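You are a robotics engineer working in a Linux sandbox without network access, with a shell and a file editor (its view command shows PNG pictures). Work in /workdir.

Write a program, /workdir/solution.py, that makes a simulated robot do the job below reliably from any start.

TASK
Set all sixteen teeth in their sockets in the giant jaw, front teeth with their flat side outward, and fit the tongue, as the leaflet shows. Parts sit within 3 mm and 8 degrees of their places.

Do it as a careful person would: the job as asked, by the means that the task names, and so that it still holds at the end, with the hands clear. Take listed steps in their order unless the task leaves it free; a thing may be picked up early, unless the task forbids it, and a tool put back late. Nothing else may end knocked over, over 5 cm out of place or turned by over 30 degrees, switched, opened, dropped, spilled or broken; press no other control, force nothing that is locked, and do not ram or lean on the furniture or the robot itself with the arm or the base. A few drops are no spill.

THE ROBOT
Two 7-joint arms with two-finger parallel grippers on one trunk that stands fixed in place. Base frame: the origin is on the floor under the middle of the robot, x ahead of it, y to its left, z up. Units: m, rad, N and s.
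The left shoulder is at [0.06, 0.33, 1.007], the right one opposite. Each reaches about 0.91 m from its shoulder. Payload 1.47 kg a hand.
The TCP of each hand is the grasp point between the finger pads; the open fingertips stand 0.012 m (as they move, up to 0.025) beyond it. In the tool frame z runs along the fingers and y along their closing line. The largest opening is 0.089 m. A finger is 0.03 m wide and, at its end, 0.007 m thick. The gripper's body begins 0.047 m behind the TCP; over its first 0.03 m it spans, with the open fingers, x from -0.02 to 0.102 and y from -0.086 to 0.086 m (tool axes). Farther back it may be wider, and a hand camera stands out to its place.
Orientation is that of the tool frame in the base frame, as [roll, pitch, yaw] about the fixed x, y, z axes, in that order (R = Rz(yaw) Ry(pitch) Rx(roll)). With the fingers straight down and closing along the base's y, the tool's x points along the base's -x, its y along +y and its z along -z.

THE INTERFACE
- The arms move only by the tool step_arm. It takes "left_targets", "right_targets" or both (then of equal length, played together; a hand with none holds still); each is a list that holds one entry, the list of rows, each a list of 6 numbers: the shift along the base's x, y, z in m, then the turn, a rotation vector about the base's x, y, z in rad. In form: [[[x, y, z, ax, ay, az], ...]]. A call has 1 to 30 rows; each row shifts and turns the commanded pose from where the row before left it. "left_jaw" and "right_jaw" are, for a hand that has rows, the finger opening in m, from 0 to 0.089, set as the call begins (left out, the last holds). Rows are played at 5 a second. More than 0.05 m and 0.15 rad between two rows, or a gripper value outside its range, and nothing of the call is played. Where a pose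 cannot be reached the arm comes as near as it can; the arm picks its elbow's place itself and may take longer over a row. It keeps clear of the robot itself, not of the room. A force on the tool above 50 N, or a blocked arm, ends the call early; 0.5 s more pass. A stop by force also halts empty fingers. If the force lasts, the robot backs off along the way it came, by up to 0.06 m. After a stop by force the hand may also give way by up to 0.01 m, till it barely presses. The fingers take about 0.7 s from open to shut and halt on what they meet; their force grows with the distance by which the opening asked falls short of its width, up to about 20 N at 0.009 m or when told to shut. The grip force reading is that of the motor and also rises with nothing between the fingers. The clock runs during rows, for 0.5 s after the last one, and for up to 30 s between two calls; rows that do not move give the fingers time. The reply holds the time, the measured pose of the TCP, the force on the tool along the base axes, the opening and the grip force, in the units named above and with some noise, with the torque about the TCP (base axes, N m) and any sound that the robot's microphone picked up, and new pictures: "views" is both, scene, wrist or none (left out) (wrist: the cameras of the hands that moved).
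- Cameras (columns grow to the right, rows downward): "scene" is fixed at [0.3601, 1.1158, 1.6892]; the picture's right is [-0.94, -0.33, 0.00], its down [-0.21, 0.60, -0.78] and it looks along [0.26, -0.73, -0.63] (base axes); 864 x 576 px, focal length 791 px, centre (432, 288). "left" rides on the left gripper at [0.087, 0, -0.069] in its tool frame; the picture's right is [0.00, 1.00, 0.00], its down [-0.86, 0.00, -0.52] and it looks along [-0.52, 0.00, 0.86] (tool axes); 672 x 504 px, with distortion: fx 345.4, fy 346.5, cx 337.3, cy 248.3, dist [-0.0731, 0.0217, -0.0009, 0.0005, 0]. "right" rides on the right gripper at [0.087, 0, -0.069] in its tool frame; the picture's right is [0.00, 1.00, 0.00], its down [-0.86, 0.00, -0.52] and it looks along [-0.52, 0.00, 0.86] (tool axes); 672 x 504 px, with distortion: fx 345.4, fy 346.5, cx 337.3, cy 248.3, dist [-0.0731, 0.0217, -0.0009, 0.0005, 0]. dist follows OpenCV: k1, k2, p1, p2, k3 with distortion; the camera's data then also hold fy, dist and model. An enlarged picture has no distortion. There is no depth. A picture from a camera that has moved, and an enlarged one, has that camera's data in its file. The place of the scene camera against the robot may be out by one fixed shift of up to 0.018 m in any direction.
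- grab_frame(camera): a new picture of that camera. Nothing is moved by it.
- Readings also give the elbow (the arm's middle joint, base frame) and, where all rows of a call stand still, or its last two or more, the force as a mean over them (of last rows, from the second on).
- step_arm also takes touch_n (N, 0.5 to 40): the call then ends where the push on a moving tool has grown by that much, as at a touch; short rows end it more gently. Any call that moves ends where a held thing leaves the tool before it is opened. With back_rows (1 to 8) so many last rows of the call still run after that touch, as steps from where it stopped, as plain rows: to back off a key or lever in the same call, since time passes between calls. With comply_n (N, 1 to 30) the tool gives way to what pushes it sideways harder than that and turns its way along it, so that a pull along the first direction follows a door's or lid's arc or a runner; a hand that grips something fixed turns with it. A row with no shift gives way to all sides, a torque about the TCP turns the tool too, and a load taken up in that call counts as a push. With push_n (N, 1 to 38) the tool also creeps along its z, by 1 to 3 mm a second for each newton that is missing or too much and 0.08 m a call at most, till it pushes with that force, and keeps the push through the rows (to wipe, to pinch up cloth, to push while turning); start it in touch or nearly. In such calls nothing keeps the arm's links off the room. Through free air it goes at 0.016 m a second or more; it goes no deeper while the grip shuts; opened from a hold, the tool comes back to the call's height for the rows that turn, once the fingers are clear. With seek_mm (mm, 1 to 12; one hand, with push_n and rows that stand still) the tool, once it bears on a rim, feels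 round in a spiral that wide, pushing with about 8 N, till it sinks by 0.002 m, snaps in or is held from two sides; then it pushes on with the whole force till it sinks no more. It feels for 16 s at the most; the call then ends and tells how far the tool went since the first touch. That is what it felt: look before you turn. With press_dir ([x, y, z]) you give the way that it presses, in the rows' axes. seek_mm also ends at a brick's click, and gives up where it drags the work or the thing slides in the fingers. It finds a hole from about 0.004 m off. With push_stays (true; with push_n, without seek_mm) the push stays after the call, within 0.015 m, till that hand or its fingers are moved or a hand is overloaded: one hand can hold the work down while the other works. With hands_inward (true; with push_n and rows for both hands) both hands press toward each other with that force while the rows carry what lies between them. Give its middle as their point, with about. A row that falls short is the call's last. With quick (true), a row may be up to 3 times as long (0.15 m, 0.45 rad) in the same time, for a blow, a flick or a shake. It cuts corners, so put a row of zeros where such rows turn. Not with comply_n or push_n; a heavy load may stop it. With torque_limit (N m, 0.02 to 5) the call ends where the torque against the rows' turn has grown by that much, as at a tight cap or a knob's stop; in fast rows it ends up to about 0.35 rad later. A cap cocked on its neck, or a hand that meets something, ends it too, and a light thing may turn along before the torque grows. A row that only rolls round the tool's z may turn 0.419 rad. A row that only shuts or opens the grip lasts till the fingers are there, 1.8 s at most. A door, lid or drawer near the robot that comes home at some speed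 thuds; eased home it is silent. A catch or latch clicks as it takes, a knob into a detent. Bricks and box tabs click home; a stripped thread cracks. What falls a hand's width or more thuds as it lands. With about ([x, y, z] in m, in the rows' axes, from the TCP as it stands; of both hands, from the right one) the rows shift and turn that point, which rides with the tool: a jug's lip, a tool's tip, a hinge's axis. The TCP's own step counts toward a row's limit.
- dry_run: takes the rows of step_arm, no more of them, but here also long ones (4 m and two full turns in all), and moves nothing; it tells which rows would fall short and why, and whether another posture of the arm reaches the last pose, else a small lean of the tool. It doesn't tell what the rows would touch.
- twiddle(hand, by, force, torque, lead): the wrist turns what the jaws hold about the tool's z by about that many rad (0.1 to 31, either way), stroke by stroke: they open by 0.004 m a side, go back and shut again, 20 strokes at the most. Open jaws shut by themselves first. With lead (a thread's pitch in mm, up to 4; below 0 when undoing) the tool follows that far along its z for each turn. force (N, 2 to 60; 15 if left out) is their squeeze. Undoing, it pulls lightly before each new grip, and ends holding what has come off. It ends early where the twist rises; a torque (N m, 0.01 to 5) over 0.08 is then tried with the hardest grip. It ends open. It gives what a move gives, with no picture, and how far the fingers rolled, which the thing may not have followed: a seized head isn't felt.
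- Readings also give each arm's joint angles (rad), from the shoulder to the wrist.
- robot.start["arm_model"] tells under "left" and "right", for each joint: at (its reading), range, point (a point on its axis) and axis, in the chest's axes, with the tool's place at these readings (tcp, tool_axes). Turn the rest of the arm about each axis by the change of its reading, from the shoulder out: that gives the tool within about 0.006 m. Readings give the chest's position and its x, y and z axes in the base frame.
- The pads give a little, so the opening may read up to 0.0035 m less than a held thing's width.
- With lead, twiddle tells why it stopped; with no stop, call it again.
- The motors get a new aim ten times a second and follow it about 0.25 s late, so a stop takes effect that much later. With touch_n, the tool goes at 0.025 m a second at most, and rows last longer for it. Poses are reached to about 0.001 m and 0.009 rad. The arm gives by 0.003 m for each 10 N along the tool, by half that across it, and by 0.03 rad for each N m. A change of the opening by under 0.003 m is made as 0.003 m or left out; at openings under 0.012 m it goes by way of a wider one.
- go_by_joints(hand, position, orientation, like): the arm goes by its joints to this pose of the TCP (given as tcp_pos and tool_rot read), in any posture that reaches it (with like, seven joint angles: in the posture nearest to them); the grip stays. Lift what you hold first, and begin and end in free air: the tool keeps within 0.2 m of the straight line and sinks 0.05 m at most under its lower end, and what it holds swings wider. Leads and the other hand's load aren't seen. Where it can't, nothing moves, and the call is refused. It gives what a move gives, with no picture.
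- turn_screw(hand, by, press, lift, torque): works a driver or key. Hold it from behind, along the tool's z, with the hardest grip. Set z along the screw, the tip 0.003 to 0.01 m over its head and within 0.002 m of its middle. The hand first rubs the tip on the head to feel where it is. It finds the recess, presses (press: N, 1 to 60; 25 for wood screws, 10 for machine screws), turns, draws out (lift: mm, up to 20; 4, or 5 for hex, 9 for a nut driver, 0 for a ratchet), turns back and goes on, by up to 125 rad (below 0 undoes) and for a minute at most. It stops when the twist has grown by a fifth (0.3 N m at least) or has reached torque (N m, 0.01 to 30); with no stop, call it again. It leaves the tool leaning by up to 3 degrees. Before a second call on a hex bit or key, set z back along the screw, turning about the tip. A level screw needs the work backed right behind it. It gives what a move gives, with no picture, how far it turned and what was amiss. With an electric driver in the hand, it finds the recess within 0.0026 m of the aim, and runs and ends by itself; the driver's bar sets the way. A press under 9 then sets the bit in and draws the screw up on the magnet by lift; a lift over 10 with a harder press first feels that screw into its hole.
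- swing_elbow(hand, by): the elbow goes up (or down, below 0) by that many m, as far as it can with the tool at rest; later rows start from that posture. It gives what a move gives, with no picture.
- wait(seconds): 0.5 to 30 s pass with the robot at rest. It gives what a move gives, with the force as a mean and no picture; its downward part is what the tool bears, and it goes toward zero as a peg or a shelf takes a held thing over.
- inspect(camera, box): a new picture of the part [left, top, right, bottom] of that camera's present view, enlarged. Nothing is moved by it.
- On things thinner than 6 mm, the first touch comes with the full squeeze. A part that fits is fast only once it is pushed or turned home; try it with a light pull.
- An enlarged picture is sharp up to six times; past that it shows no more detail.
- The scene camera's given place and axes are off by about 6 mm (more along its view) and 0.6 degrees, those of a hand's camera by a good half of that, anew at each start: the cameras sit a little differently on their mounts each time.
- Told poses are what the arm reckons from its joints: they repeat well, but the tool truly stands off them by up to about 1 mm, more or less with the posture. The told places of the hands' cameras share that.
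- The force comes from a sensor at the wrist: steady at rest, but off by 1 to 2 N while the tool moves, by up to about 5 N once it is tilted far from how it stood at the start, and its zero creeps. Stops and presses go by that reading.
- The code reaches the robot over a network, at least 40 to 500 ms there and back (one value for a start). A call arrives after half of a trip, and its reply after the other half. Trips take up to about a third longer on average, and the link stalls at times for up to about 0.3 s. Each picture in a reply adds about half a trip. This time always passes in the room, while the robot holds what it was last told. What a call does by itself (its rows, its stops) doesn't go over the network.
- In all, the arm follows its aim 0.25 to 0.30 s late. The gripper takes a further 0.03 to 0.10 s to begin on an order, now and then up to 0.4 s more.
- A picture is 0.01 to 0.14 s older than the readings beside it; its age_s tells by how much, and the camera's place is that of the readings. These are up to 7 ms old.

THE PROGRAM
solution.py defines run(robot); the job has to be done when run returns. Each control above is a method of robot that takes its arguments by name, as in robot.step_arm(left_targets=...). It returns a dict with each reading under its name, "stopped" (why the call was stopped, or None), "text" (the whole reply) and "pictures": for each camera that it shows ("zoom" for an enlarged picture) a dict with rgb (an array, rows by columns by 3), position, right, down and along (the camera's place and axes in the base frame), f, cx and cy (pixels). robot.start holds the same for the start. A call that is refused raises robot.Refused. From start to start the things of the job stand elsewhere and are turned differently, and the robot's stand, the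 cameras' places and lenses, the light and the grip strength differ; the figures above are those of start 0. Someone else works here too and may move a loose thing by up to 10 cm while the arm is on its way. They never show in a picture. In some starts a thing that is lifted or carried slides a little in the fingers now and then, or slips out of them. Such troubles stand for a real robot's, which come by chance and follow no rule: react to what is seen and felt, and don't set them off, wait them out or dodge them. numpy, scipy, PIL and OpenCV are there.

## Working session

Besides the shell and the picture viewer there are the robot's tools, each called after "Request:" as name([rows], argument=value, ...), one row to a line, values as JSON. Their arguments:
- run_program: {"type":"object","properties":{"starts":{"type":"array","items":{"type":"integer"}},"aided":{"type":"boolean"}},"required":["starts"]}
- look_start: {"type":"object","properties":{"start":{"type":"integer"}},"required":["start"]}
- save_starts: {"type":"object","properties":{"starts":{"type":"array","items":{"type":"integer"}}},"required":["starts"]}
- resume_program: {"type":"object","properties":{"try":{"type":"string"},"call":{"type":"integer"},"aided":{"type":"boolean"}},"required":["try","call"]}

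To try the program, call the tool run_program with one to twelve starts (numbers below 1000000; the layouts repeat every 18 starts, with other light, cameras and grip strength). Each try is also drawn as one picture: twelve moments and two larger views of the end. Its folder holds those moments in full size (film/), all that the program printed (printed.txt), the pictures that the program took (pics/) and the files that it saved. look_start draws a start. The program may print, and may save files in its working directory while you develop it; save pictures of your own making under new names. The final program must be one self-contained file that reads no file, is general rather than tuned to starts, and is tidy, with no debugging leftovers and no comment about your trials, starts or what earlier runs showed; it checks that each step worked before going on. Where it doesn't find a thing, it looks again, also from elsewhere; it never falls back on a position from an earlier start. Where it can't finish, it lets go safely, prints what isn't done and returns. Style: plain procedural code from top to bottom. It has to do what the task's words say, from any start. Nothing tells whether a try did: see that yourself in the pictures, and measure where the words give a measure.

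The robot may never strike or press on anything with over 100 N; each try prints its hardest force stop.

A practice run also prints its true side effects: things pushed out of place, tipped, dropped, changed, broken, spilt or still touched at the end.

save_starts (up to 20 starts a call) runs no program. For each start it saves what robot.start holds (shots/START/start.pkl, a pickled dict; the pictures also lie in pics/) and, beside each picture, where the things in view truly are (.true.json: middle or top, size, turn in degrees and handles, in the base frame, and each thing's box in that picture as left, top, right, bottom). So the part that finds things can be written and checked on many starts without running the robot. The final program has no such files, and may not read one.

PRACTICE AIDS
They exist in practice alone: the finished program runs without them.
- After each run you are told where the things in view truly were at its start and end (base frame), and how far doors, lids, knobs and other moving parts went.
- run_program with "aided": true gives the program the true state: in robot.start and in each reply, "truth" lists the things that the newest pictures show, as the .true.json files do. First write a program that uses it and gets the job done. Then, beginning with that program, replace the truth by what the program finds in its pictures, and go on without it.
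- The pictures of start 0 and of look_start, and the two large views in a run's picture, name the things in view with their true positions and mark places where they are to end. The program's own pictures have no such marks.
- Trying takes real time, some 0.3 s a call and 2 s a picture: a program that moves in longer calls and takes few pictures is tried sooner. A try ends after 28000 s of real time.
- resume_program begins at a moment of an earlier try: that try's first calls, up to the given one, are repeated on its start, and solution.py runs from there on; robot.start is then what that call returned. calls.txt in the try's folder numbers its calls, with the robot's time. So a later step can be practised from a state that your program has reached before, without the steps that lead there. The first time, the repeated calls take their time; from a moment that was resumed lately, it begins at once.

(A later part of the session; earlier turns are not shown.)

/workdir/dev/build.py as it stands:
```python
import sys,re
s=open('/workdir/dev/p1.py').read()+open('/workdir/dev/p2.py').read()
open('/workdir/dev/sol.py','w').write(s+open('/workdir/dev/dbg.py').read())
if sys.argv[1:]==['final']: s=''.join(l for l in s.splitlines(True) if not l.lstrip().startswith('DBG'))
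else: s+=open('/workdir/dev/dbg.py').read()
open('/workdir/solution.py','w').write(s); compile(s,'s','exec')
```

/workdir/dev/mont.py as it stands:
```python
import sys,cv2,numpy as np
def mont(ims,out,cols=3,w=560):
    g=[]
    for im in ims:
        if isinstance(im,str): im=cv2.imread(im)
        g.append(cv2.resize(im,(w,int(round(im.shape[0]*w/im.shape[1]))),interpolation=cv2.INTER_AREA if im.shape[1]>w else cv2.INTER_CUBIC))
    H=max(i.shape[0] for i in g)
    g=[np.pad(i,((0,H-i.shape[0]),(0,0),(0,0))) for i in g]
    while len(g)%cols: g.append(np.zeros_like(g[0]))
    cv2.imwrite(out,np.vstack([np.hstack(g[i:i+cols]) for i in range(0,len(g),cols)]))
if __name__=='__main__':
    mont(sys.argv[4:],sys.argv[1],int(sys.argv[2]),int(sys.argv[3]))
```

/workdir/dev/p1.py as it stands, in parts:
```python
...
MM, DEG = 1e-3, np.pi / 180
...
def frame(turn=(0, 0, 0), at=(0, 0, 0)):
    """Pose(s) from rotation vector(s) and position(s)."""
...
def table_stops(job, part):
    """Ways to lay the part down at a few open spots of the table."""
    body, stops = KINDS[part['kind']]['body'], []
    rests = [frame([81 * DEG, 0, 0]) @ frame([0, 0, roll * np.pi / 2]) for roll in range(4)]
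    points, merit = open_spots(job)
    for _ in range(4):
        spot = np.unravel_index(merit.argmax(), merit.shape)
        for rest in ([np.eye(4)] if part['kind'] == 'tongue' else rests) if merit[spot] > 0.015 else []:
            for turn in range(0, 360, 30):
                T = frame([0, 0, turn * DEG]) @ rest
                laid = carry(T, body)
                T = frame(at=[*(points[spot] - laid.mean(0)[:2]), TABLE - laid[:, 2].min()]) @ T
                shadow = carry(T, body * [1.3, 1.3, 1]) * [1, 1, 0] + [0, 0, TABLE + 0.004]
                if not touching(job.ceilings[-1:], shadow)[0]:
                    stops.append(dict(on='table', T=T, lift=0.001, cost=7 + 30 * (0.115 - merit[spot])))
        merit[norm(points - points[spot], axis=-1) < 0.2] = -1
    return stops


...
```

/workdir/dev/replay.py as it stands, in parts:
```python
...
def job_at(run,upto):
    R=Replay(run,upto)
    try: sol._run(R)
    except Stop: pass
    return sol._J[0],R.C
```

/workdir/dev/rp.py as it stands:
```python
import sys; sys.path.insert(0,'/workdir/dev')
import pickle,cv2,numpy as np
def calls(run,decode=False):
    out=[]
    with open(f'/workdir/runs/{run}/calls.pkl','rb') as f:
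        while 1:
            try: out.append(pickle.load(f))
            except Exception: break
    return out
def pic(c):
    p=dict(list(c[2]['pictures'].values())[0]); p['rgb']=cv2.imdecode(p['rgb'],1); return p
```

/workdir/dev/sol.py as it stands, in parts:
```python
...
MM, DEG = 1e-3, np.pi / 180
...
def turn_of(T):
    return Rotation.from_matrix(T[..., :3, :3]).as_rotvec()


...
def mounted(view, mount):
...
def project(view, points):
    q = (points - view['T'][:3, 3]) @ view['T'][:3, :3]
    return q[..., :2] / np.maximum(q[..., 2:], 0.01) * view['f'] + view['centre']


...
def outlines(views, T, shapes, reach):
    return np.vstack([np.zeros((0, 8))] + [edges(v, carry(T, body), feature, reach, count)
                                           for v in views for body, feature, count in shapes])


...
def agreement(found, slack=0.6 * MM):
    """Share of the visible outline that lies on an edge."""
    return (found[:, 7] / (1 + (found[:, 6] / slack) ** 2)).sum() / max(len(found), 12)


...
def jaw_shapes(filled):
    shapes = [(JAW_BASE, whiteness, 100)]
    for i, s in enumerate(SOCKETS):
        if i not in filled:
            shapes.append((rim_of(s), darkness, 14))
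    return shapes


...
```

View /workdir/runs/019_start36/film.png

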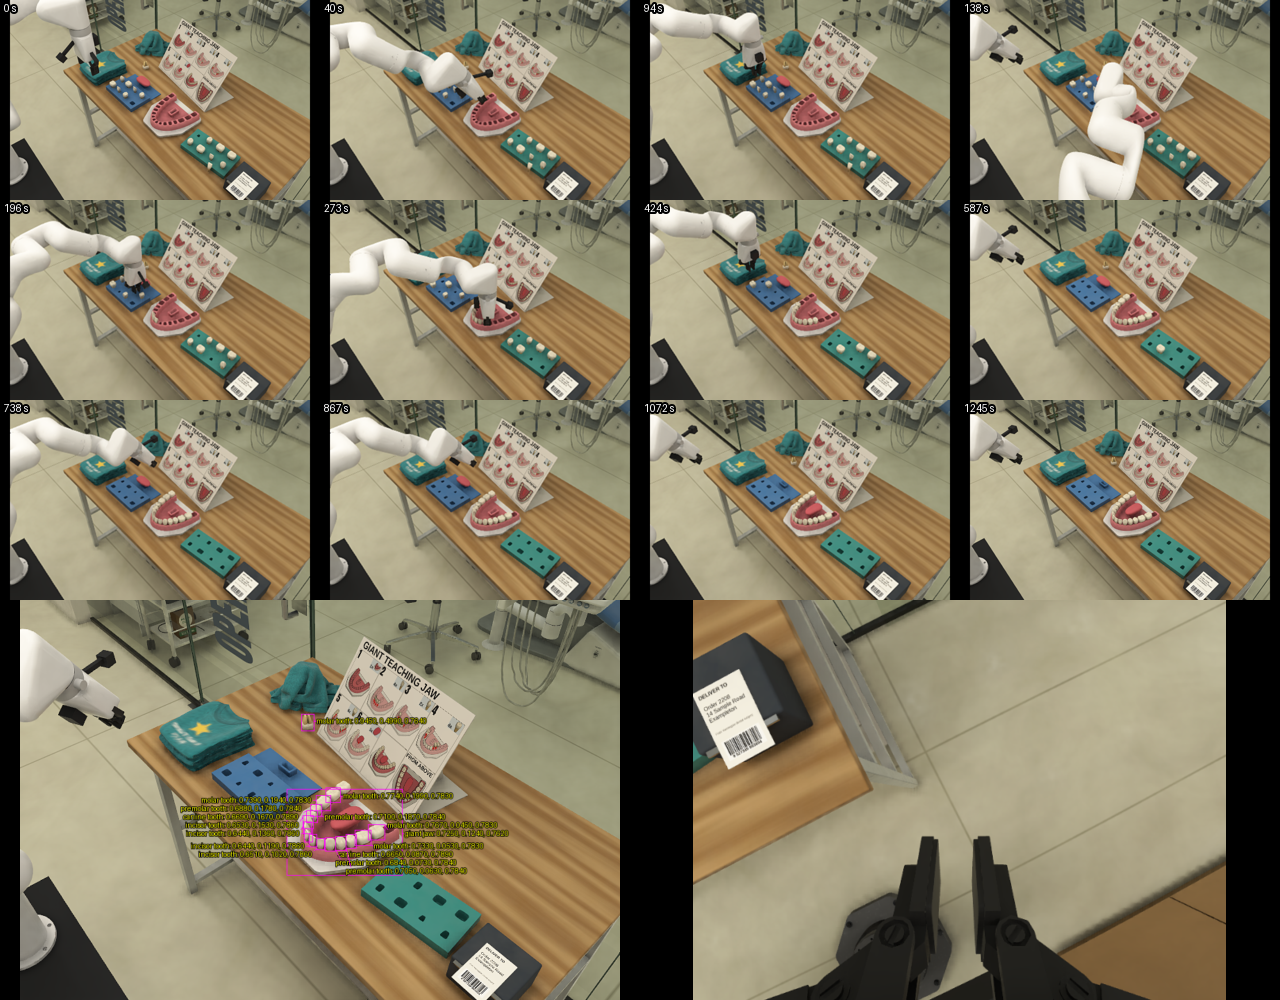

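```bash
cd /workdir; grep -v "push option" runs/019_start36/log.txt | awk '$1>=425' | cut -c1-190 | head -60; cat dev/vp.py; cat dev/t11.py
```

```text
 425   602 seat jaw [ 0.6 -0.3  0. ] 0.69 70
 426   602 grip [ 0.3 -0.4  0.2] [0.  0.2 0. ] 0.73 | true mol d [-36.5  -1.4 -60.6] tilt 0 yaw -85
 428   607 stopped stopped in row 9 (left hand): the force on the tool changed by as much as was asked; the commanded pose now lies on the row's line, as far along as the tool got
 428   607 lowered, short 0.0 [-1.7, 2.6, 0.6]
 431   610 sits 14 [ 0.3 -0.3  0.6] [0.3 0.4 0.4] 0.99 27
 439   617 look mol [885.6 498.2  11.5] tilt 178 yaw 70 sc 0.81/0.75 moved 0.3 1 | true mol d [-0.3  1.  -0.4] tilt 179 yaw -111
 439   617 NOPLAN
 439   617 PUSH left [855.6 515.6 772.1] [ 27.5 -47.6   0. ] lean 45
 477   665 SURVEY jaw [725.2 124.2 740.1] -2.7 trays [(array([ 719.1, -134.4]), 6), (array([675. , 384.8]), 0)] t77 m68
 485   677 look mol [918.5 465.2  11.4] tilt 180 yaw 62 sc 0.81/0.73 moved 0.6 7 | true mol d [-0.4  0.9 -0.4] tilt 179 yaw -119
 492   683 look mol [918.5 465.1  11.1] tilt 180 yaw 62 sc 0.76/0.69 moved 0.3 0 | true mol d [-0.5  0.9 -0.1] tilt 179 yaw -119
 492   683 NOPLAN
 492   683 PUSH left [906.  437.5 772.1] [-6.1 34.5  0. ] lean 45
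 530   730 SURVEY jaw [725.3 124.1 740. ] -2.8 trays [(array([ 719.1, -134.4]), 6), (array([675. , 384.7]), 0)] t78 m77
 538   743 look mol [922.6 493.8  11.3] tilt 179 yaw 70 sc 0.79/0.72 moved 1.2 4 | true mol d [-0.6  0.4 -0.2] tilt 179 yaw -111
 545   749 look mol [922.6 494.1  11.3] tilt 178 yaw 70 sc 0.78/0.74 moved 0.3 2 | true mol d [-0.9 -0.1 -0.3] tilt 179 yaw -111
 545   749 NOPLAN
 545   749 PUSH left [889.3 472.4 770.6] [10.  17.3  0. ] lean 60
 583   794 SURVEY jaw [725. 124. 740.] -2.6 trays [(array([ 718.8, -134.3]), 6), (array([674.6, 384.7]), 0)] t76 i46
 591   806 look mol [933.1 503.3  11.5] tilt 179 yaw -127 sc 0.82/0.77 moved 8.7 153 | true mol d [-0.   0.5 -0.4] tilt 179 yaw -126
 598   812 look mol [933.3 503.4  11.4] tilt 179 yaw -126 sc 0.83/0.77 moved 0.3 1 | true mol d [-0.1  0.4 -0.3] tilt 179 yaw -126
 598   812 NOPLAN
 598   812 PUSH left [886.7 518.8 768.2] [ 15.3 -12.9   0. ] lean 60
 605   836 SHORT left 3.1 mm 0.3 deg [899.8 508.2 900. ] lean 60 stretch 610 [ 0.   1.1 -0.3  1.1  0.2 -0.1 -0.9]
 636   860 SURVEY jaw [725.1 124.  740. ] -2.7 trays [(array([ 718.7, -134.4]), 6), (array([674.7, 384.8]), 0)] m80 t76
 644   871 look mol [945.2 498.2  11.3] tilt 178 yaw 63 sc 0.84/0.75 moved 0.6 1 | true mol d [ 0.2  0.8 -0.3] tilt 179 yaw -117
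 651   877 look mol [945.3 498.2  11.1] tilt 179 yaw 63 sc 0.79/0.74 moved 0.2 2 | true mol d [-0.2  0.6 -0.1] tilt 179 yaw -117
 651   877 NOPLAN
 683   913 SURVEY jaw [725. 124. 740.] -2.7 trays [(array([ 718.9, -134.2]), 6), (array([674.3, 384.8]), 0)] m83 t77
 691   926 look mol [945.3 498.4  11.4] tilt 179 yaw 63 sc 0.80/0.74 moved 0.9 2 | true mol d [-0.3  0.3 -0.4] tilt 179 yaw -117
 698   932 look mol [945.1 498.5  11.5] tilt 179 yaw 63 sc 0.78/0.72 moved 0.2 1 | true mol d [-0.3  0.5 -0.5] tilt 179 yaw -117
 698   932 NOPLAN
 730   966 SURVEY jaw [725.  124.3 740. ] -2.7 trays [(array([ 718.9, -134.5]), 6), (array([675. , 384.9]), 0)] t78 m72 i46
 738   980 look mol [945.4 498.3  11.4] tilt 179 yaw 63 sc 0.74/0.68 moved 0.9 6 | true mol d [-0.4  0.8 -0.4] tilt 179 yaw -117
 745   986 look inc [950.2 441.3  11.1] tilt 84 yaw 179 sc 0.44/0.39 moved 1.9 27 | true mol d [-4.1 70.5 14.3] tilt 179 yaw -117
 752   991 look inc [949.8 441.2  12.1] tilt 92 yaw 169 sc 0.42/0.41 moved 2.6 26 | true mol d [-2.8 70.6 11.6] tilt 179 yaw -117
 759   997 look mol [945.4 498.3  11.2] tilt 178 yaw 63 sc 0.79/0.74 moved 0.3 3 | true mol d [ 0.2  0.7 -0.1] tilt 179 yaw -117
 759   997 NOPLAN
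 766  1013 look ton [780.4 384.8  34.7] tilt 0 yaw -90 sc 0.88/0.84 moved 0.7 0 | true mol d [  -6.4 -185.8   17.5] tilt 0 yaw -85
 766  1013 PLAN tongue left pinch 2 across 0 deep 8 lean 18>18 cost 2.0 jaw 16 lift 1.0
 769  1017 pre ton [780.4 383.9  35.2] tilt 0 yaw -90 sc 0.94/0.94 moved 1.0 0 | true mol d [  -6.4 -184.9   17.1] tilt 0 yaw -85
 771  1022 gripped 46.8 of 47.6 [-0.1, -1.4, -1.0]
 774  1029 seat jaw [ 0.3 -0.8  0. ] 0.68 75
 775  1029 grip [0.3 0.1 0.2] [-0.1  0.1  0.4] 0.45 | true mol d [-19.  -69.2 -55.1] tilt 0 yaw 73
 777  1033 lowered, short 0.5 [-1.1, -0.2, -0.3]
 780  1036 sits 16 [ 0.5  0.5 -0.8] [-0.6  0.6 -0.1] 0.88 32
 808  1070 check jaw 0.74
 808  1070 sits 6 [-0.4  0.4  0.3] [-0.5 -0.4 -2.6] 0.59 127
 808  1070 sits 0 [0.2 0.  0.4] [ 0.   0.2 -0.6] 0.77 114
 808  1070 sits 2 [ 0.5 -0.2 -0.1] [ 0.7  0.4 -0.1] 0.72 134
 808  1070 sits 11 [ 0.1 -0.5 -0.1] [0.7 0.2 0.6] 0.63 166
 808  1070 sits 8 [-0.4  0.6  0.4] [-0.7 -0.4 -0.1] 0.57 133
 808  1070 sits 5 [ 0.4 -0.2 -0.5] [0.  0.4 2. ] 0.67 138
 808  1070 sits 10 [-0.3  0.1  0.3] [-0.2 -0.2 -0.5] 0.62 181
 808  1070 sits 14 [-0.6  0.3  0.1] [-0.4 -0.9 -1.3] 0.62 171
 808  1070 sits 7 [0.2 0.2 0.1] [-0.4  0.2  0.6] 0.61 125
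 808  1070 sits 12 [-0.6 -0.1  0.7] [-0.  -0.6 -0.3] 0.64 144
 808  1070 sits 3 [-0.3 -0.6  1. ] [ 0.6 -0.3 -0.2] 0.71 65
 808  1070 sits 4 [ 0.4  0.3 -0.3] [0.1 0.3 0.2] 0.57 124
 808  1070 sits 1 [ 0.5 -0.4  0.9] [-0.2  0.3 -1.5] 0.67 62
from rp import *
from mont import mont
import sys
# usage: vp.py out cols w run:i,j,k ...
ims=[]
for a in sys.argv[4:]:
    run,ids=a.split(':'); C=calls(run)
    for i in ids.split(','):
        im=np.ascontiguousarray(pic(C[int(i)])['rgb'][...,::-1]); cv2.putText(im,i,(5,25),0,0.9,(0,255,255),2); ims.append(im)
mont(ims,'/workdir/v/'+sys.argv[1],int(sys.argv[2]),int(sys.argv[3]))
import pickle,time,sys,copy
import sol
from sol import *
def DBG(*a): print('   ',*a)
sol.DBG=DBG
J=pickle.load(open('jobs.pkl','rb'))
def trial(job,part):
    t=time.time(); clear_round(job,part); grips=grips_for(part)
    best,onward=plan(job,part,grips,grip_costs(job,grips,part['T'])+grips['cost']); print(sol._desc(part)); DBG_plan(job,part,best); t1=time.time()
    if best['cost']>24:
        sh=plan_push(job,part,grips,onward,best['cost'])
        if sh: print('    PUSH',sh[0],sh[1][:3,3]*1e3,(sh[2]-sh[1])[:3,3]*1e3,sh[1][:3,2],sh[1][:3,0])
    print('    t %.1f %.1f'%(t1-t,time.time()-t1))
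def seat_before(job,name):
    for k in KINDS:
        if k==name: break
        for p in [p for p in job.parts if p['kind']==k]:
            if missing(job,k): i=missing(job,k)[0]; p.update(socket=i,T=job.jaw@SOCKETS[i]['T'])
if __name__=='__main__':
  for r,job0 in J.items():
    for n,p in enumerate(job0.parts):
        if tilt_of(p['T'])>20*DEG or (r.endswith('21') and p['kind']=='incisor' and p['T'][1,3]<0):
            job=copy.deepcopy(job0); p=job.parts[n]; seat_before(job,p['kind']); print(r,end=' '); trial(job,p)
```

```bash
cd /workdir/dev; cat t10.py replay.py rp.py show.py; grep -v "push option" ../runs/019_start37/log.txt | awk '$1>=270 && $1<=470' | cut -c1-170; python vp.py a.png 3 430 019_start37:273,275,277,325,327,329,385,387,389
```

```text
from replay import *
from sol import *
import time,pickle
def DBG(*a): print('   ',*a)
sol.DBG=DBG
J={}
for run,upto in (('014_start18',61),('014_start19',61),('014_start21',61),('014_start22',61),('014_start25',61),('014_start28',61)):
    job,C=job_at(run,upto); job.robot=None; job.cameras=None; job.now=None; J[run]=job
pickle.dump(J,open('jobs.pkl','wb'))
import os; os.environ['DBGLOG']='/tmp/replay_log.txt'
from rp import *
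import sol
class Stop(Exception): pass
class Replay:
    class Refused(Exception): pass
    def __init__(s,run,upto):
        s.C=calls(run); s.i=0; s.upto=upto; s.start=s.dec(s.C[0][2])
    def dec(s,r):
        r=dict(r); r['pictures']={k:dict(p,rgb=cv2.imdecode(p['rgb'],1)) for k,p in r['pictures'].items()}; return r
    def __getattr__(s,name):
        def f(**a):
            s.i+=1; sol._N[0]=s.i
            if s.i>s.upto or s.i>=len(s.C): raise Stop
            if s.C[s.i][0]!=name: print('diverged at',s.i,name,s.C[s.i][0]); raise Stop
            return s.dec(s.C[s.i][2])
        return f
def job_at(run,upto):
    R=Replay(run,upto)
    try: sol._run(R)
    except Stop: pass
    return sol._J[0],R.C
import sys; sys.path.insert(0,'/workdir/dev')
import pickle,cv2,numpy as np
def calls(run,decode=False):
    out=[]
    with open(f'/workdir/runs/{run}/calls.pkl','rb') as f:
        while 1:
            try: out.append(pickle.load(f))
            except Exception: break
    return out
def pic(c):
    p=dict(list(c[2]['pictures'].values())[0]); p['rgb']=cv2.imdecode(p['rgb'],1); return p
from rp import *
import sys
np.set_printoptions(suppress=True,linewidth=220,precision=3)
run=sys.argv[1]; C=calls(run)
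for rng in sys.argv[2:]:
    a,b=(map(int,rng.split('-')) if '-' in rng else (int(rng),)*2)
    for i in range(a,b+1):
        n,A,r=C[i]
        h=A.get('hand') or A.get('camera') or ('left' if 'left_targets' in A else 'right')
        rows=np.array(A[h+'_targets'][0]) if n=='step_arm' else None
        s=f"{i} {n[:5]} {h[0]} t{r.get('time',0):.1f} "
        if rows is not None: s+=f"n{len(rows)} sum{rows.sum(0)[:3]*1e3} jaw {A.get(h+'_jaw')} touch {A.get('touch_n')} "
        if h+'_tcp_pos' in r: s+=f"p{np.array(r[h+'_tcp_pos'])*1e3} F{r[h+'_wrist_force']} w{r[h+'_gripper_width']} q{np.round(r[h+'_joint angles'],2)} {(r['stopped'] or '')[:40]}"
        for k in r:
            if 'sound' in k and r[k]: s+=' SOUND '+str(r[k])
        print(s)
 277   388 look pre [713.6  96.5  12.5] tilt 79 yaw 172 sc 0.98/0.85 moved 0.1 1 | true pre d [-0.1 -0.1  0.9] tilt 79 yaw 169
 277   388 NOPLAN
 277   388 PUSH left [677.8  95.5 770.2] [75.  0.  0.] lean 15
 280   405 stopped stopped in row 15 (left hand): the force on the tool changed by as much as was asked; the commanded pose now lies on the row's line, as far along as th
 280   405 FAIL at [0.7 0.1 0.8]
 314   435 SURVEY jaw [739.7 230.4 740. ] 0.0 trays [(array([694.7, -27.7]), 0), (array([674.5, 485.4]), 0)] m93 m92 m91 p89 m84 m84 m84 t76
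 322   450 look pre [713.6  96.5  12.4] tilt 79 yaw 168 sc 0.94/0.82 moved 0.2 3 | true pre d [-0.  -0.2  1. ] tilt 79 yaw 169
 329   456 look pre [713.4  96.5  12.7] tilt 79 yaw 176 sc 0.90/0.78 moved 0.4 2 | true pre d [ 0.2 -0.   0.8] tilt 79 yaw 169
 329   456 NOPLAN
 329   456 PUSH left [762.6  95.4 770.4] [-35.   0.   0.] lean 15
 353   497 SHORT right 2.1 mm 0.3 deg [755.3  22.4 965.3] lean 31 stretch 602 [ 0.3  0.8  0.3  1.2 -0.3  0.7  0.1]
 359   502 SHORT left 2.1 mm 0.2 deg [751.4 292.8 966.4] lean 31 stretch 517 [ 0.1  0.4 -0.1  1.7  0.   0.5 -0. ]
 367   506 SURVEY jaw [739.7 230.5 740. ] 0.0 trays [(array([694.4, -27.7]), 0), (array([674.4, 485.5]), 0)] m97 m93 m91 m91 p86 m82 t82 m77
 375   521 look pre [682.3 101.6  12.3] tilt 78 yaw 162 sc 0.88/0.77 moved 0.5 3 | true pre d [ 0.2 -0.4  1.2] tilt 79 yaw 156
 382   528 look mol [644.1 568.2  41.2] tilt 0 yaw -179 sc 0.93/0.86 moved 0.7 22 | true mol d [-0.1 -1.2  0.7] tilt 0 yaw -180
 389   535 look pre [682.3 101.5  12.1] tilt 78 yaw 159 sc 0.98/0.86 moved 0.3 1 | true pre d [ 0.2 -0.3  1.6] tilt 79 yaw 156
 389   535 NOPLAN
 389   535 PUSH left [724.2 104.7 770.1] [-75.   0.   0.] lean 15
 393   560 stopped stopped in row 26 (left hand): the force on the tool changed by as much as was asked; the commanded pose now lies on the row's line, as far along as th
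 393   560 FAIL at [0.7 0.1 0.8]
 427   589 SURVEY jaw [739.7 230.4 740. ] 0.0 trays [(array([695.1, -27.9]), 0), (array([674.2, 485.1]), 0)] m95 m95 m93 p93 m92 m90 m90 t75
 435   603 look pre [615.8 110.9  12.2] tilt 78 yaw 138 sc 1.00/0.85 moved 0.9 2 | true pre d [-0.1 -0.3  1.5] tilt 79 yaw 138
 442   610 look pre [615.5 110.9  12.8] tilt 78 yaw 137 sc 1.04/0.89 moved 0.7 0 | true pre d [ 0.1 -0.4  0.8] tilt 79 yaw 138
 442   610 PLAN premolar right pinch 2 across 4 deep 5.5 lean 41>37 cost 9.1 5 None lift 1.0
 446   618 pre pre [615.2 109.7  12.8] tilt 78 yaw 136 sc 0.98/0.98 moved 1.3 0 | true pre d [0.5 0.8 0.9] tilt 79 yaw 138
 448   623 gripped 22.1 of 22.2 [0.3, -0.6, 0.1]
 451   631 seat 5 [ 0.1  0.2 -0. ] 0.77 113
 452   631 grip [ 0.2 -0.8  0.5] [ 0.  -0.1  0. ] 0.55 | true pre d [-1.2  0.6 -0.5] tilt 0 yaw 2
 454   636 lowered, short -0.0 [0.2, -0.5, 2.1]
 465   650 look pre [665.2  55.6  42.4] tilt 0 yaw -178 sc 0.98/0.91 moved 0.7 178 | true pre d [-0.2 -0.6  0.5] tilt 0 yaw 1
 465   650 PLAN premolar left pinch 0 across -4 deep 8 lean 8>7 cost 0.6 jaw 8 lift 1.0
 468   655 pre pre [664.9  54.9  42.2] tilt 0 yaw -178 sc 1.02/0.99 moved 0.7 0 | true pre d [-0.   0.   0.7] tilt 0 yaw 1
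 470   660 gripped 25.2 of 25.6 [0.1, 0.5, 1.1]
```

View /workdir/v/a.png

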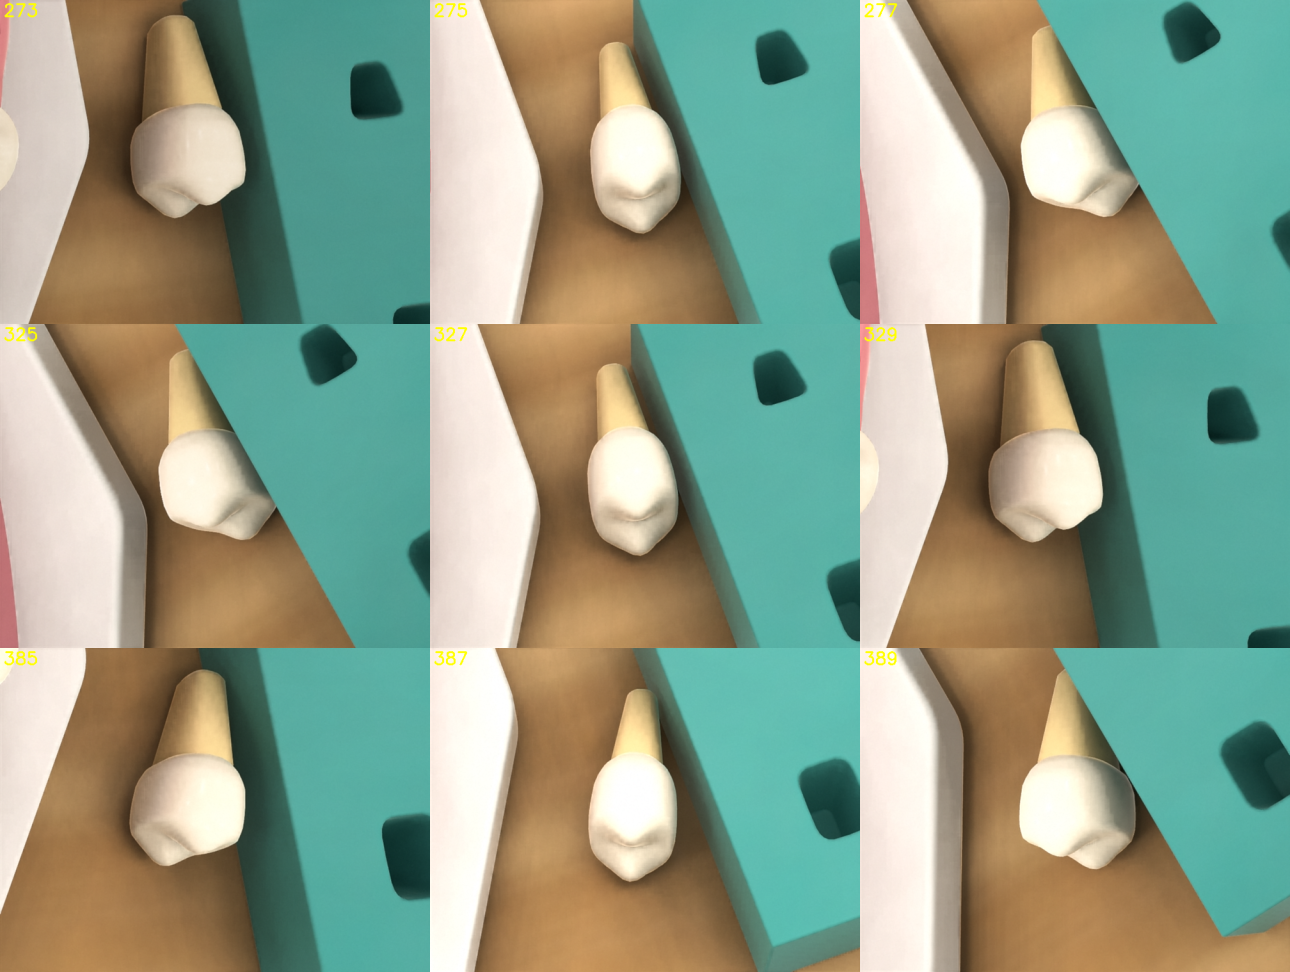

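```bash
cd /workdir/dev; python show.py 019_start37 278-282 330-335 390-395 | cut -c1-230; ls ../runs/019_start37/film
```

```text
278 go_by l t400.5 p[678.7  96.  899.6] F[0.0, 0.5, 0.1] w0.0151 q[ 0.46  0.54 -0.09  1.58 -0.07  0.78  0.44] 
279 step_ l t401.7 n3 sum[ -0.902  -0.531 -69.412] jaw 0.0 touch None p[677.1  95.2 829.8] F[0.1, 0.4, 0.1] w0.0 q[ 0.46  0.63 -0.09  1.64 -0.08  0.63  0.46] 
280 step_ l t405.3 n15 sum[  0.698   0.269 -59.612] jaw None touch 3 p[677.6  94.9 780.1] F[-0.3, 1.1, 1.0] w0.0 q[ 0.46  0.72 -0.09  1.65 -0.08  0.53  0.47] stopped in row 15 (left hand): the force
281 step_ l t407.3 n7 sum[-3.  0. 40.] jaw None touch None p[673.6  95.  820.2] F[0.0, 0.5, 0.3] w0.0 q[ 0.46  0.64 -0.09  1.66 -0.08  0.6   0.45] 
282 go_by r t409.7 p[ 553.4 -437.   959.5] F[0.1, -0.2, 0.8] w0.0147 q[-0.24 -0.16  0.04  2.62  0.05 -0.07 -0.04] 
330 go_by l t469.0 p[762.8  94.8 899.7] F[-0.3, 0.4, 0.3] w0.0147 q[ 0.38  0.87 -0.05  1.02 -0.06  1.    0.37] 
331 step_ l t470.3 n3 sum[ -0.224   0.617 -69.292] jaw 0.0 touch None p[762.4  95.8 830.7] F[0.1, 0.7, 0.2] w0.0 q[ 0.38  0.93 -0.05  1.11 -0.06  0.85  0.39] 
332 step_ l t474.1 n16 sum[  0.176  -0.383 -60.292] jaw None touch 3 p[762.7  95.7 770.2] F[0.4, 1.2, 0.4] w0.0 q[ 0.37  1.03 -0.05  1.13 -0.06  0.74  0.39] 
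333 step_ l t477.1 n12 sum[-35.124  -0.283   0.208] jaw None touch 3 p[727.2  95.5 770.2] F[0.3, 0.5, 0.4] w0.0 q[ 0.4   0.89 -0.06  1.37 -0.08  0.63  0.43] 
334 step_ l t479.2 n7 sum[ 3.  0. 40.] jaw None touch None p[730.6  95.8 810.4] F[0.0, 0.7, 0.3] w0.0 q[ 0.4   0.83 -0.06  1.35 -0.07  0.71  0.42] 
335 go_by r t481.5 p[ 555.1 -553.6  960.1] F[0.6, -0.4, 0.8] w0.0147 q[-0.44 -0.04  0.02  2.48 -0.04 -0.05  0.03] 
390 go_by l t549.6 p[724.1 104.4 899.9] F[-0.4, 0.7, 0.2] w0.0147 q[ 0.2   0.74  0.12  1.24  0.11  0.98 -1.35] 
391 step_ l t550.8 n3 sum[  0.068   0.26  -69.826] jaw 0.0 touch None p[724.1 105.6 829.7] F[-0.3, 0.8, 0.5] w0.0 q[ 0.18  0.82  0.14  1.32  0.12  0.83 -1.37] 
392 step_ l t554.5 n15 sum[  0.068  -0.94  -59.626] jaw None touch 3 p[724.5 103.  769.9] F[0.0, 0.6, 0.5] w0.0 q[ 0.19  0.92  0.14  1.33  0.11  0.72 -1.39] 
393 step_ l t560.4 n26 sum[-75.332   1.66    0.174] jaw None touch 3 p[652.5 106.3 769.8] F[-0.1, 0.8, 0.1] w0.0 q[ 0.18  0.69  0.17  1.73  0.13  0.54 -1.38] stopped in row 26 (left hand): the force
394 step_ l t562.5 n7 sum[ 3.  0. 40.] jaw None touch None p[655.8 105.6 810.5] F[-0.2, 0.6, 0.2] w0.0 q[ 0.17  0.62  0.17  1.71  0.12  0.63 -1.36] 
395 go_by r t564.2 p[ 569.4 -465.9  959.6] F[0.5, -0.7, 0.3] w0.0147 q[-0.32 -0.09  0.06  2.54  0.   -0.06  0.  ] 
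00_0s.png
01_37s.png
02_76s.png
03_113s.png
04_163s.png
05_230s.png
06_321s.png
07_446s.png
08_613s.png
09_717s.png
10_841s.png
11_957s.png
```

```bash
cd /workdir/dev; python - <<'E'
s=open('p1.py').read()
s=s.replace("""    rests = [frame([81 * DEG, 0, 0]) @ frame([0, 0, roll * np.pi / 2]) for roll in range(4)]
""","""    rests = [frame([81 * DEG, 0, 0]) @ frame([0, 0, roll * np.pi / 2]) for roll in range(4)]
    rests += [frame([np.pi, 0, 0])] * (part['kind'] == 'molar')
""")
open('p1.py','w').write(s)
E
python build.py; python t11.py 2>&1 | grep -v "push option" | cut -c1-200; python t9.py 019 | cut -c1-200 | head -30; python vp.py a.png 4 320 019_start45:37,40,43,46,50,54,57,60 2>&1 | tail -1
```

```text
014_start18 mol [885.8 498.5  11.4] tilt 179 yaw 69 sc 0.73/0.65
    PLAN molar left pinch 11 across -8 deep 5.5 lean 37>38 cost 31.8 table None lift 1.0
    PUSH left [856.  515.9 772.2] [ 17.5 -30.3   0. ] [ 0.6  0.4 -0.7] [0.6 0.4 0.7]
    t 14.3 1.7
014_start19 pre [713.   96.4  13.7] tilt 79 yaw 139 sc 0.88/0.74
    NOPLAN
    PUSH left [678.   98.5 771.8] [75.  0.  0.] [ 0.2 -0.1 -1. ] [1.  0.  0.2]
    t 11.3 1.1
014_start21 inc [ 758.8 -187.8   39.9] tilt 0 yaw -75 sc 0.85/0.74
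    PLAN incisor right pinch 1 across -8 deep 8 lean 7>7 cost 7.3 5 None lift 1.0
    t 0.8 0.0
014_start21 inc [ 668.  -193.5   39.4] tilt 0 yaw 63 sc 0.79/0.72
    PLAN incisor right pinch 10 across 0 deep 5.5 lean 23>22 cost 8.9 jaw 1 lift 4.0
    t 1.0 0.0
014_start22 inc [590.9 533.7   8.6] tilt 118 yaw 33 sc 0.78/0.79
    NOPLAN
    PUSH left [600.6 557.3 768.6] [-13.  -73.9   0. ] [-0.1  0.2 -1. ] [ 1.  -0.2 -0.1]
    t 11.4 5.5
014_start25 inc [575.3 391.6   7.7] tilt 83 yaw -168 sc 1.01/0.85
    PLAN incisor left pinch 7 across -11 deep 5.5 lean 75>7 cost 13.4 jaw 0 lift 1.0
    t 0.7 0.0
014_start28 inc [ 578.4 -154.5   11. ] tilt 82 yaw 174 sc 0.92/0.78
    PLAN incisor left pinch 2 across -11 deep 5.5 lean 67>15 cost 7.2 jaw 1 lift 1.0
    t 0.7 0.0
014_start28 mol [868.4 454.9  14.9] tilt 76 yaw -165 sc 0.83/0.73
    PLAN molar left pinch 2 across -8 deep 8 lean 37>31 cost 18.6 table None lift 1.0
    t 14.0 0.0
019_start36 449 molar to [918. 466.  24.] t179 d47; 502 molar to [922. 494.  24.] t179 d28; 555 molar to [933. 504.  24.] t179 d15; 608 molar to [945. 499.  24.] t179 d13
019_start37 339 premolar [694.  96.  11.] t79 d32; 399 premolar [625. 102.  11.] t79 d65
019_start39 
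019_start40 
019_start45 
019_start47 
{'incisor tooth', 'giant jaw', 'molar tooth', 'canine tooth', 'premolar tooth'}
IndexError: list index out of range
```

```bash
cd /workdir/dev; python - <<'E'
from rp import *
C=calls('019_start45'); print([i for i in range(61) if C[i][0]=='inspect'])
E
cat t2.py | head -40
```

```text
[36, 39, 43, 46, 50, 53, 57, 60]
from t1 import *
W=pickle.load(open('dev/W.pkl','rb')); TRUE=pickle.load(open('dev/truth.pkl','rb'))
def desc(p):
    T=p['T']; return f"{p['kind'][:3]} {middle_of(p)*1e3-[0,0,740]} tilt {np.arccos(T[2,2])/DEG:.0f} yaw {np.arctan2(T[1,1],T[0,1])/DEG:.0f} sc {p['score']:.2f}/{p['shows']:.2f}"
OUT={}
for st in [int(a) for a in sys.argv[1:]] or STS:
    V=load(st)['sweep']; J,M,TR,H,tab=W[st]
    for v in V: mounted(v,M[v['hand']])
    t0=time.time(); S=surface_map(fixed_solids(J,TR),H); P=find_parts(V,S,tab,[]); OUT[st]=P
    used=set(); errs=[]; msgs=[]
    for t in TRUE[st]:
        if not t['name'].endswith('tooth'): continue
        C=[carry(p['T'],[[0,0,KINDS[p['kind']]['crown'][:,2].max()/2]])[0] for p in P]
        k=np.argmin([norm(c-t['centre']) for c in C]); p=P[k]; T=p['T']; d=norm(C[k]-t['centre'])*1e3
        dy=(np.arctan2(T[1,1],T[0,1])/DEG+90-t['yaw']+180)%360-180
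        if KINDS[p['kind']]['ends']==2: dy=(dy+90)%180-90
        dt=np.arccos(T[2,2])/DEG-t['tilt']
        if d<15: used.add(k)
        if d>4.5 or p['kind'][:3]!=t['name'][:3] or abs(dt)>6 or (t['tilt']==0 and abs(dy)>17): msgs.append(f"  BAD {t['name'][:3]} {t['centre']} {t['yaw']} {t['tilt']} d={d:.1f} -> {desc(p)}")
        else: errs.append((d,abs(dt),abs(dy)*(t['tilt']==0),p['score']))
    errs=np.array(errs)
    print(st,len(P),'%.1fs'%(time.time()-t0),'mean',errs.mean(0)[:4],'max',errs.max(0)[:3],'minscore %.2f'%errs[:,3].min())
    for m in msgs: print(m)
    ex=[p for k,p in enumerate(P) if k not in used]
    print('   extra',[(p['kind'][:3],float(round(p['score'],2)),int(np.arccos(p['T'][2,2])/DEG)) for p in ex if p['score']>0.48])
pickle.dump(OUT,open('dev/P.pkl','wb'))
```

```bash
cd /workdir/dev; cat > t12.py <<'E'
from replay import *
from sol import *
from mont import mont
import sys
cal=sol.calibrate; ims=[]
def calibrate(views,jaw,filled):
    r=cal(views,jaw,filled); jaw=r[0]; out=[]
    for v in views:
        mounted(v,r[1][v['hand']]); a=outlines([v],jaw,jaw_shapes(filled)[:1],1.5*MM); b=outlines([v],jaw,jaw_shapes(filled)[1:],1.5*MM)
        out.append('%.2f/%.2f'%(agreement(a),agreement(b)))
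        im=np.ascontiguousarray(v['rgb'][...,::-1])
        for f in (a,b):
            for p,row in zip(project(v,f[:,:3]),f): cv2.circle(im,tuple(np.round(p).astype(int)),2,(0,255,0) if row[7] and abs(row[6])<.5*MM else (0,0,255) if row[7] else (255,0,0),-1)
        ims.append(im)
    print(' '.join(out),[np.r_[turn_of(m)/DEG,m[:3,3]*1e3].round(1) for m in r[1].values()]); raise Stop
sol.calibrate=calibrate
for r in sys.argv[1:]: ims.clear(); job_at(r,61)
mont(ims[:2]+ims[4:6],'/workdir/v/a.png',2,640)
E
python t12.py 019_start40 019_start47 019_start45
```

```text
0.59/0.68 0.59/0.80 0.49/0.44 0.51/0.75 0.27/0.35 0.58/0.70 0.42/0.51 0.61/0.87 [array([ 0.4,  0.1,  0.1,  0.9,  0.3, -0.7]), array([0.2, 0.2, 0.1, 2. , 1.3, 0.5])]
0.61/0.80 0.63/0.83 0.43/0.70 0.57/0.89 0.47/0.69 0.61/0.86 0.61/0.74 0.61/0.91 [array([ 0.2,  0.4, -0. ,  1.5,  4.1, -2.3]), array([-0.1, -0. , -0.2, -1.2, -0.6, -6.8])]
0.52/0.46 0.56/0.72 0.21/0.29 0.61/0.79 0.44/0.66 0.62/0.88 0.36/0.43 0.60/0.80 [array([ 0.2, -0. ,  0.4, -3.1, -2.1, -1.7]), array([-0.3,  0.3, -0.1,  2.7, -0.1, -3.6])]
```

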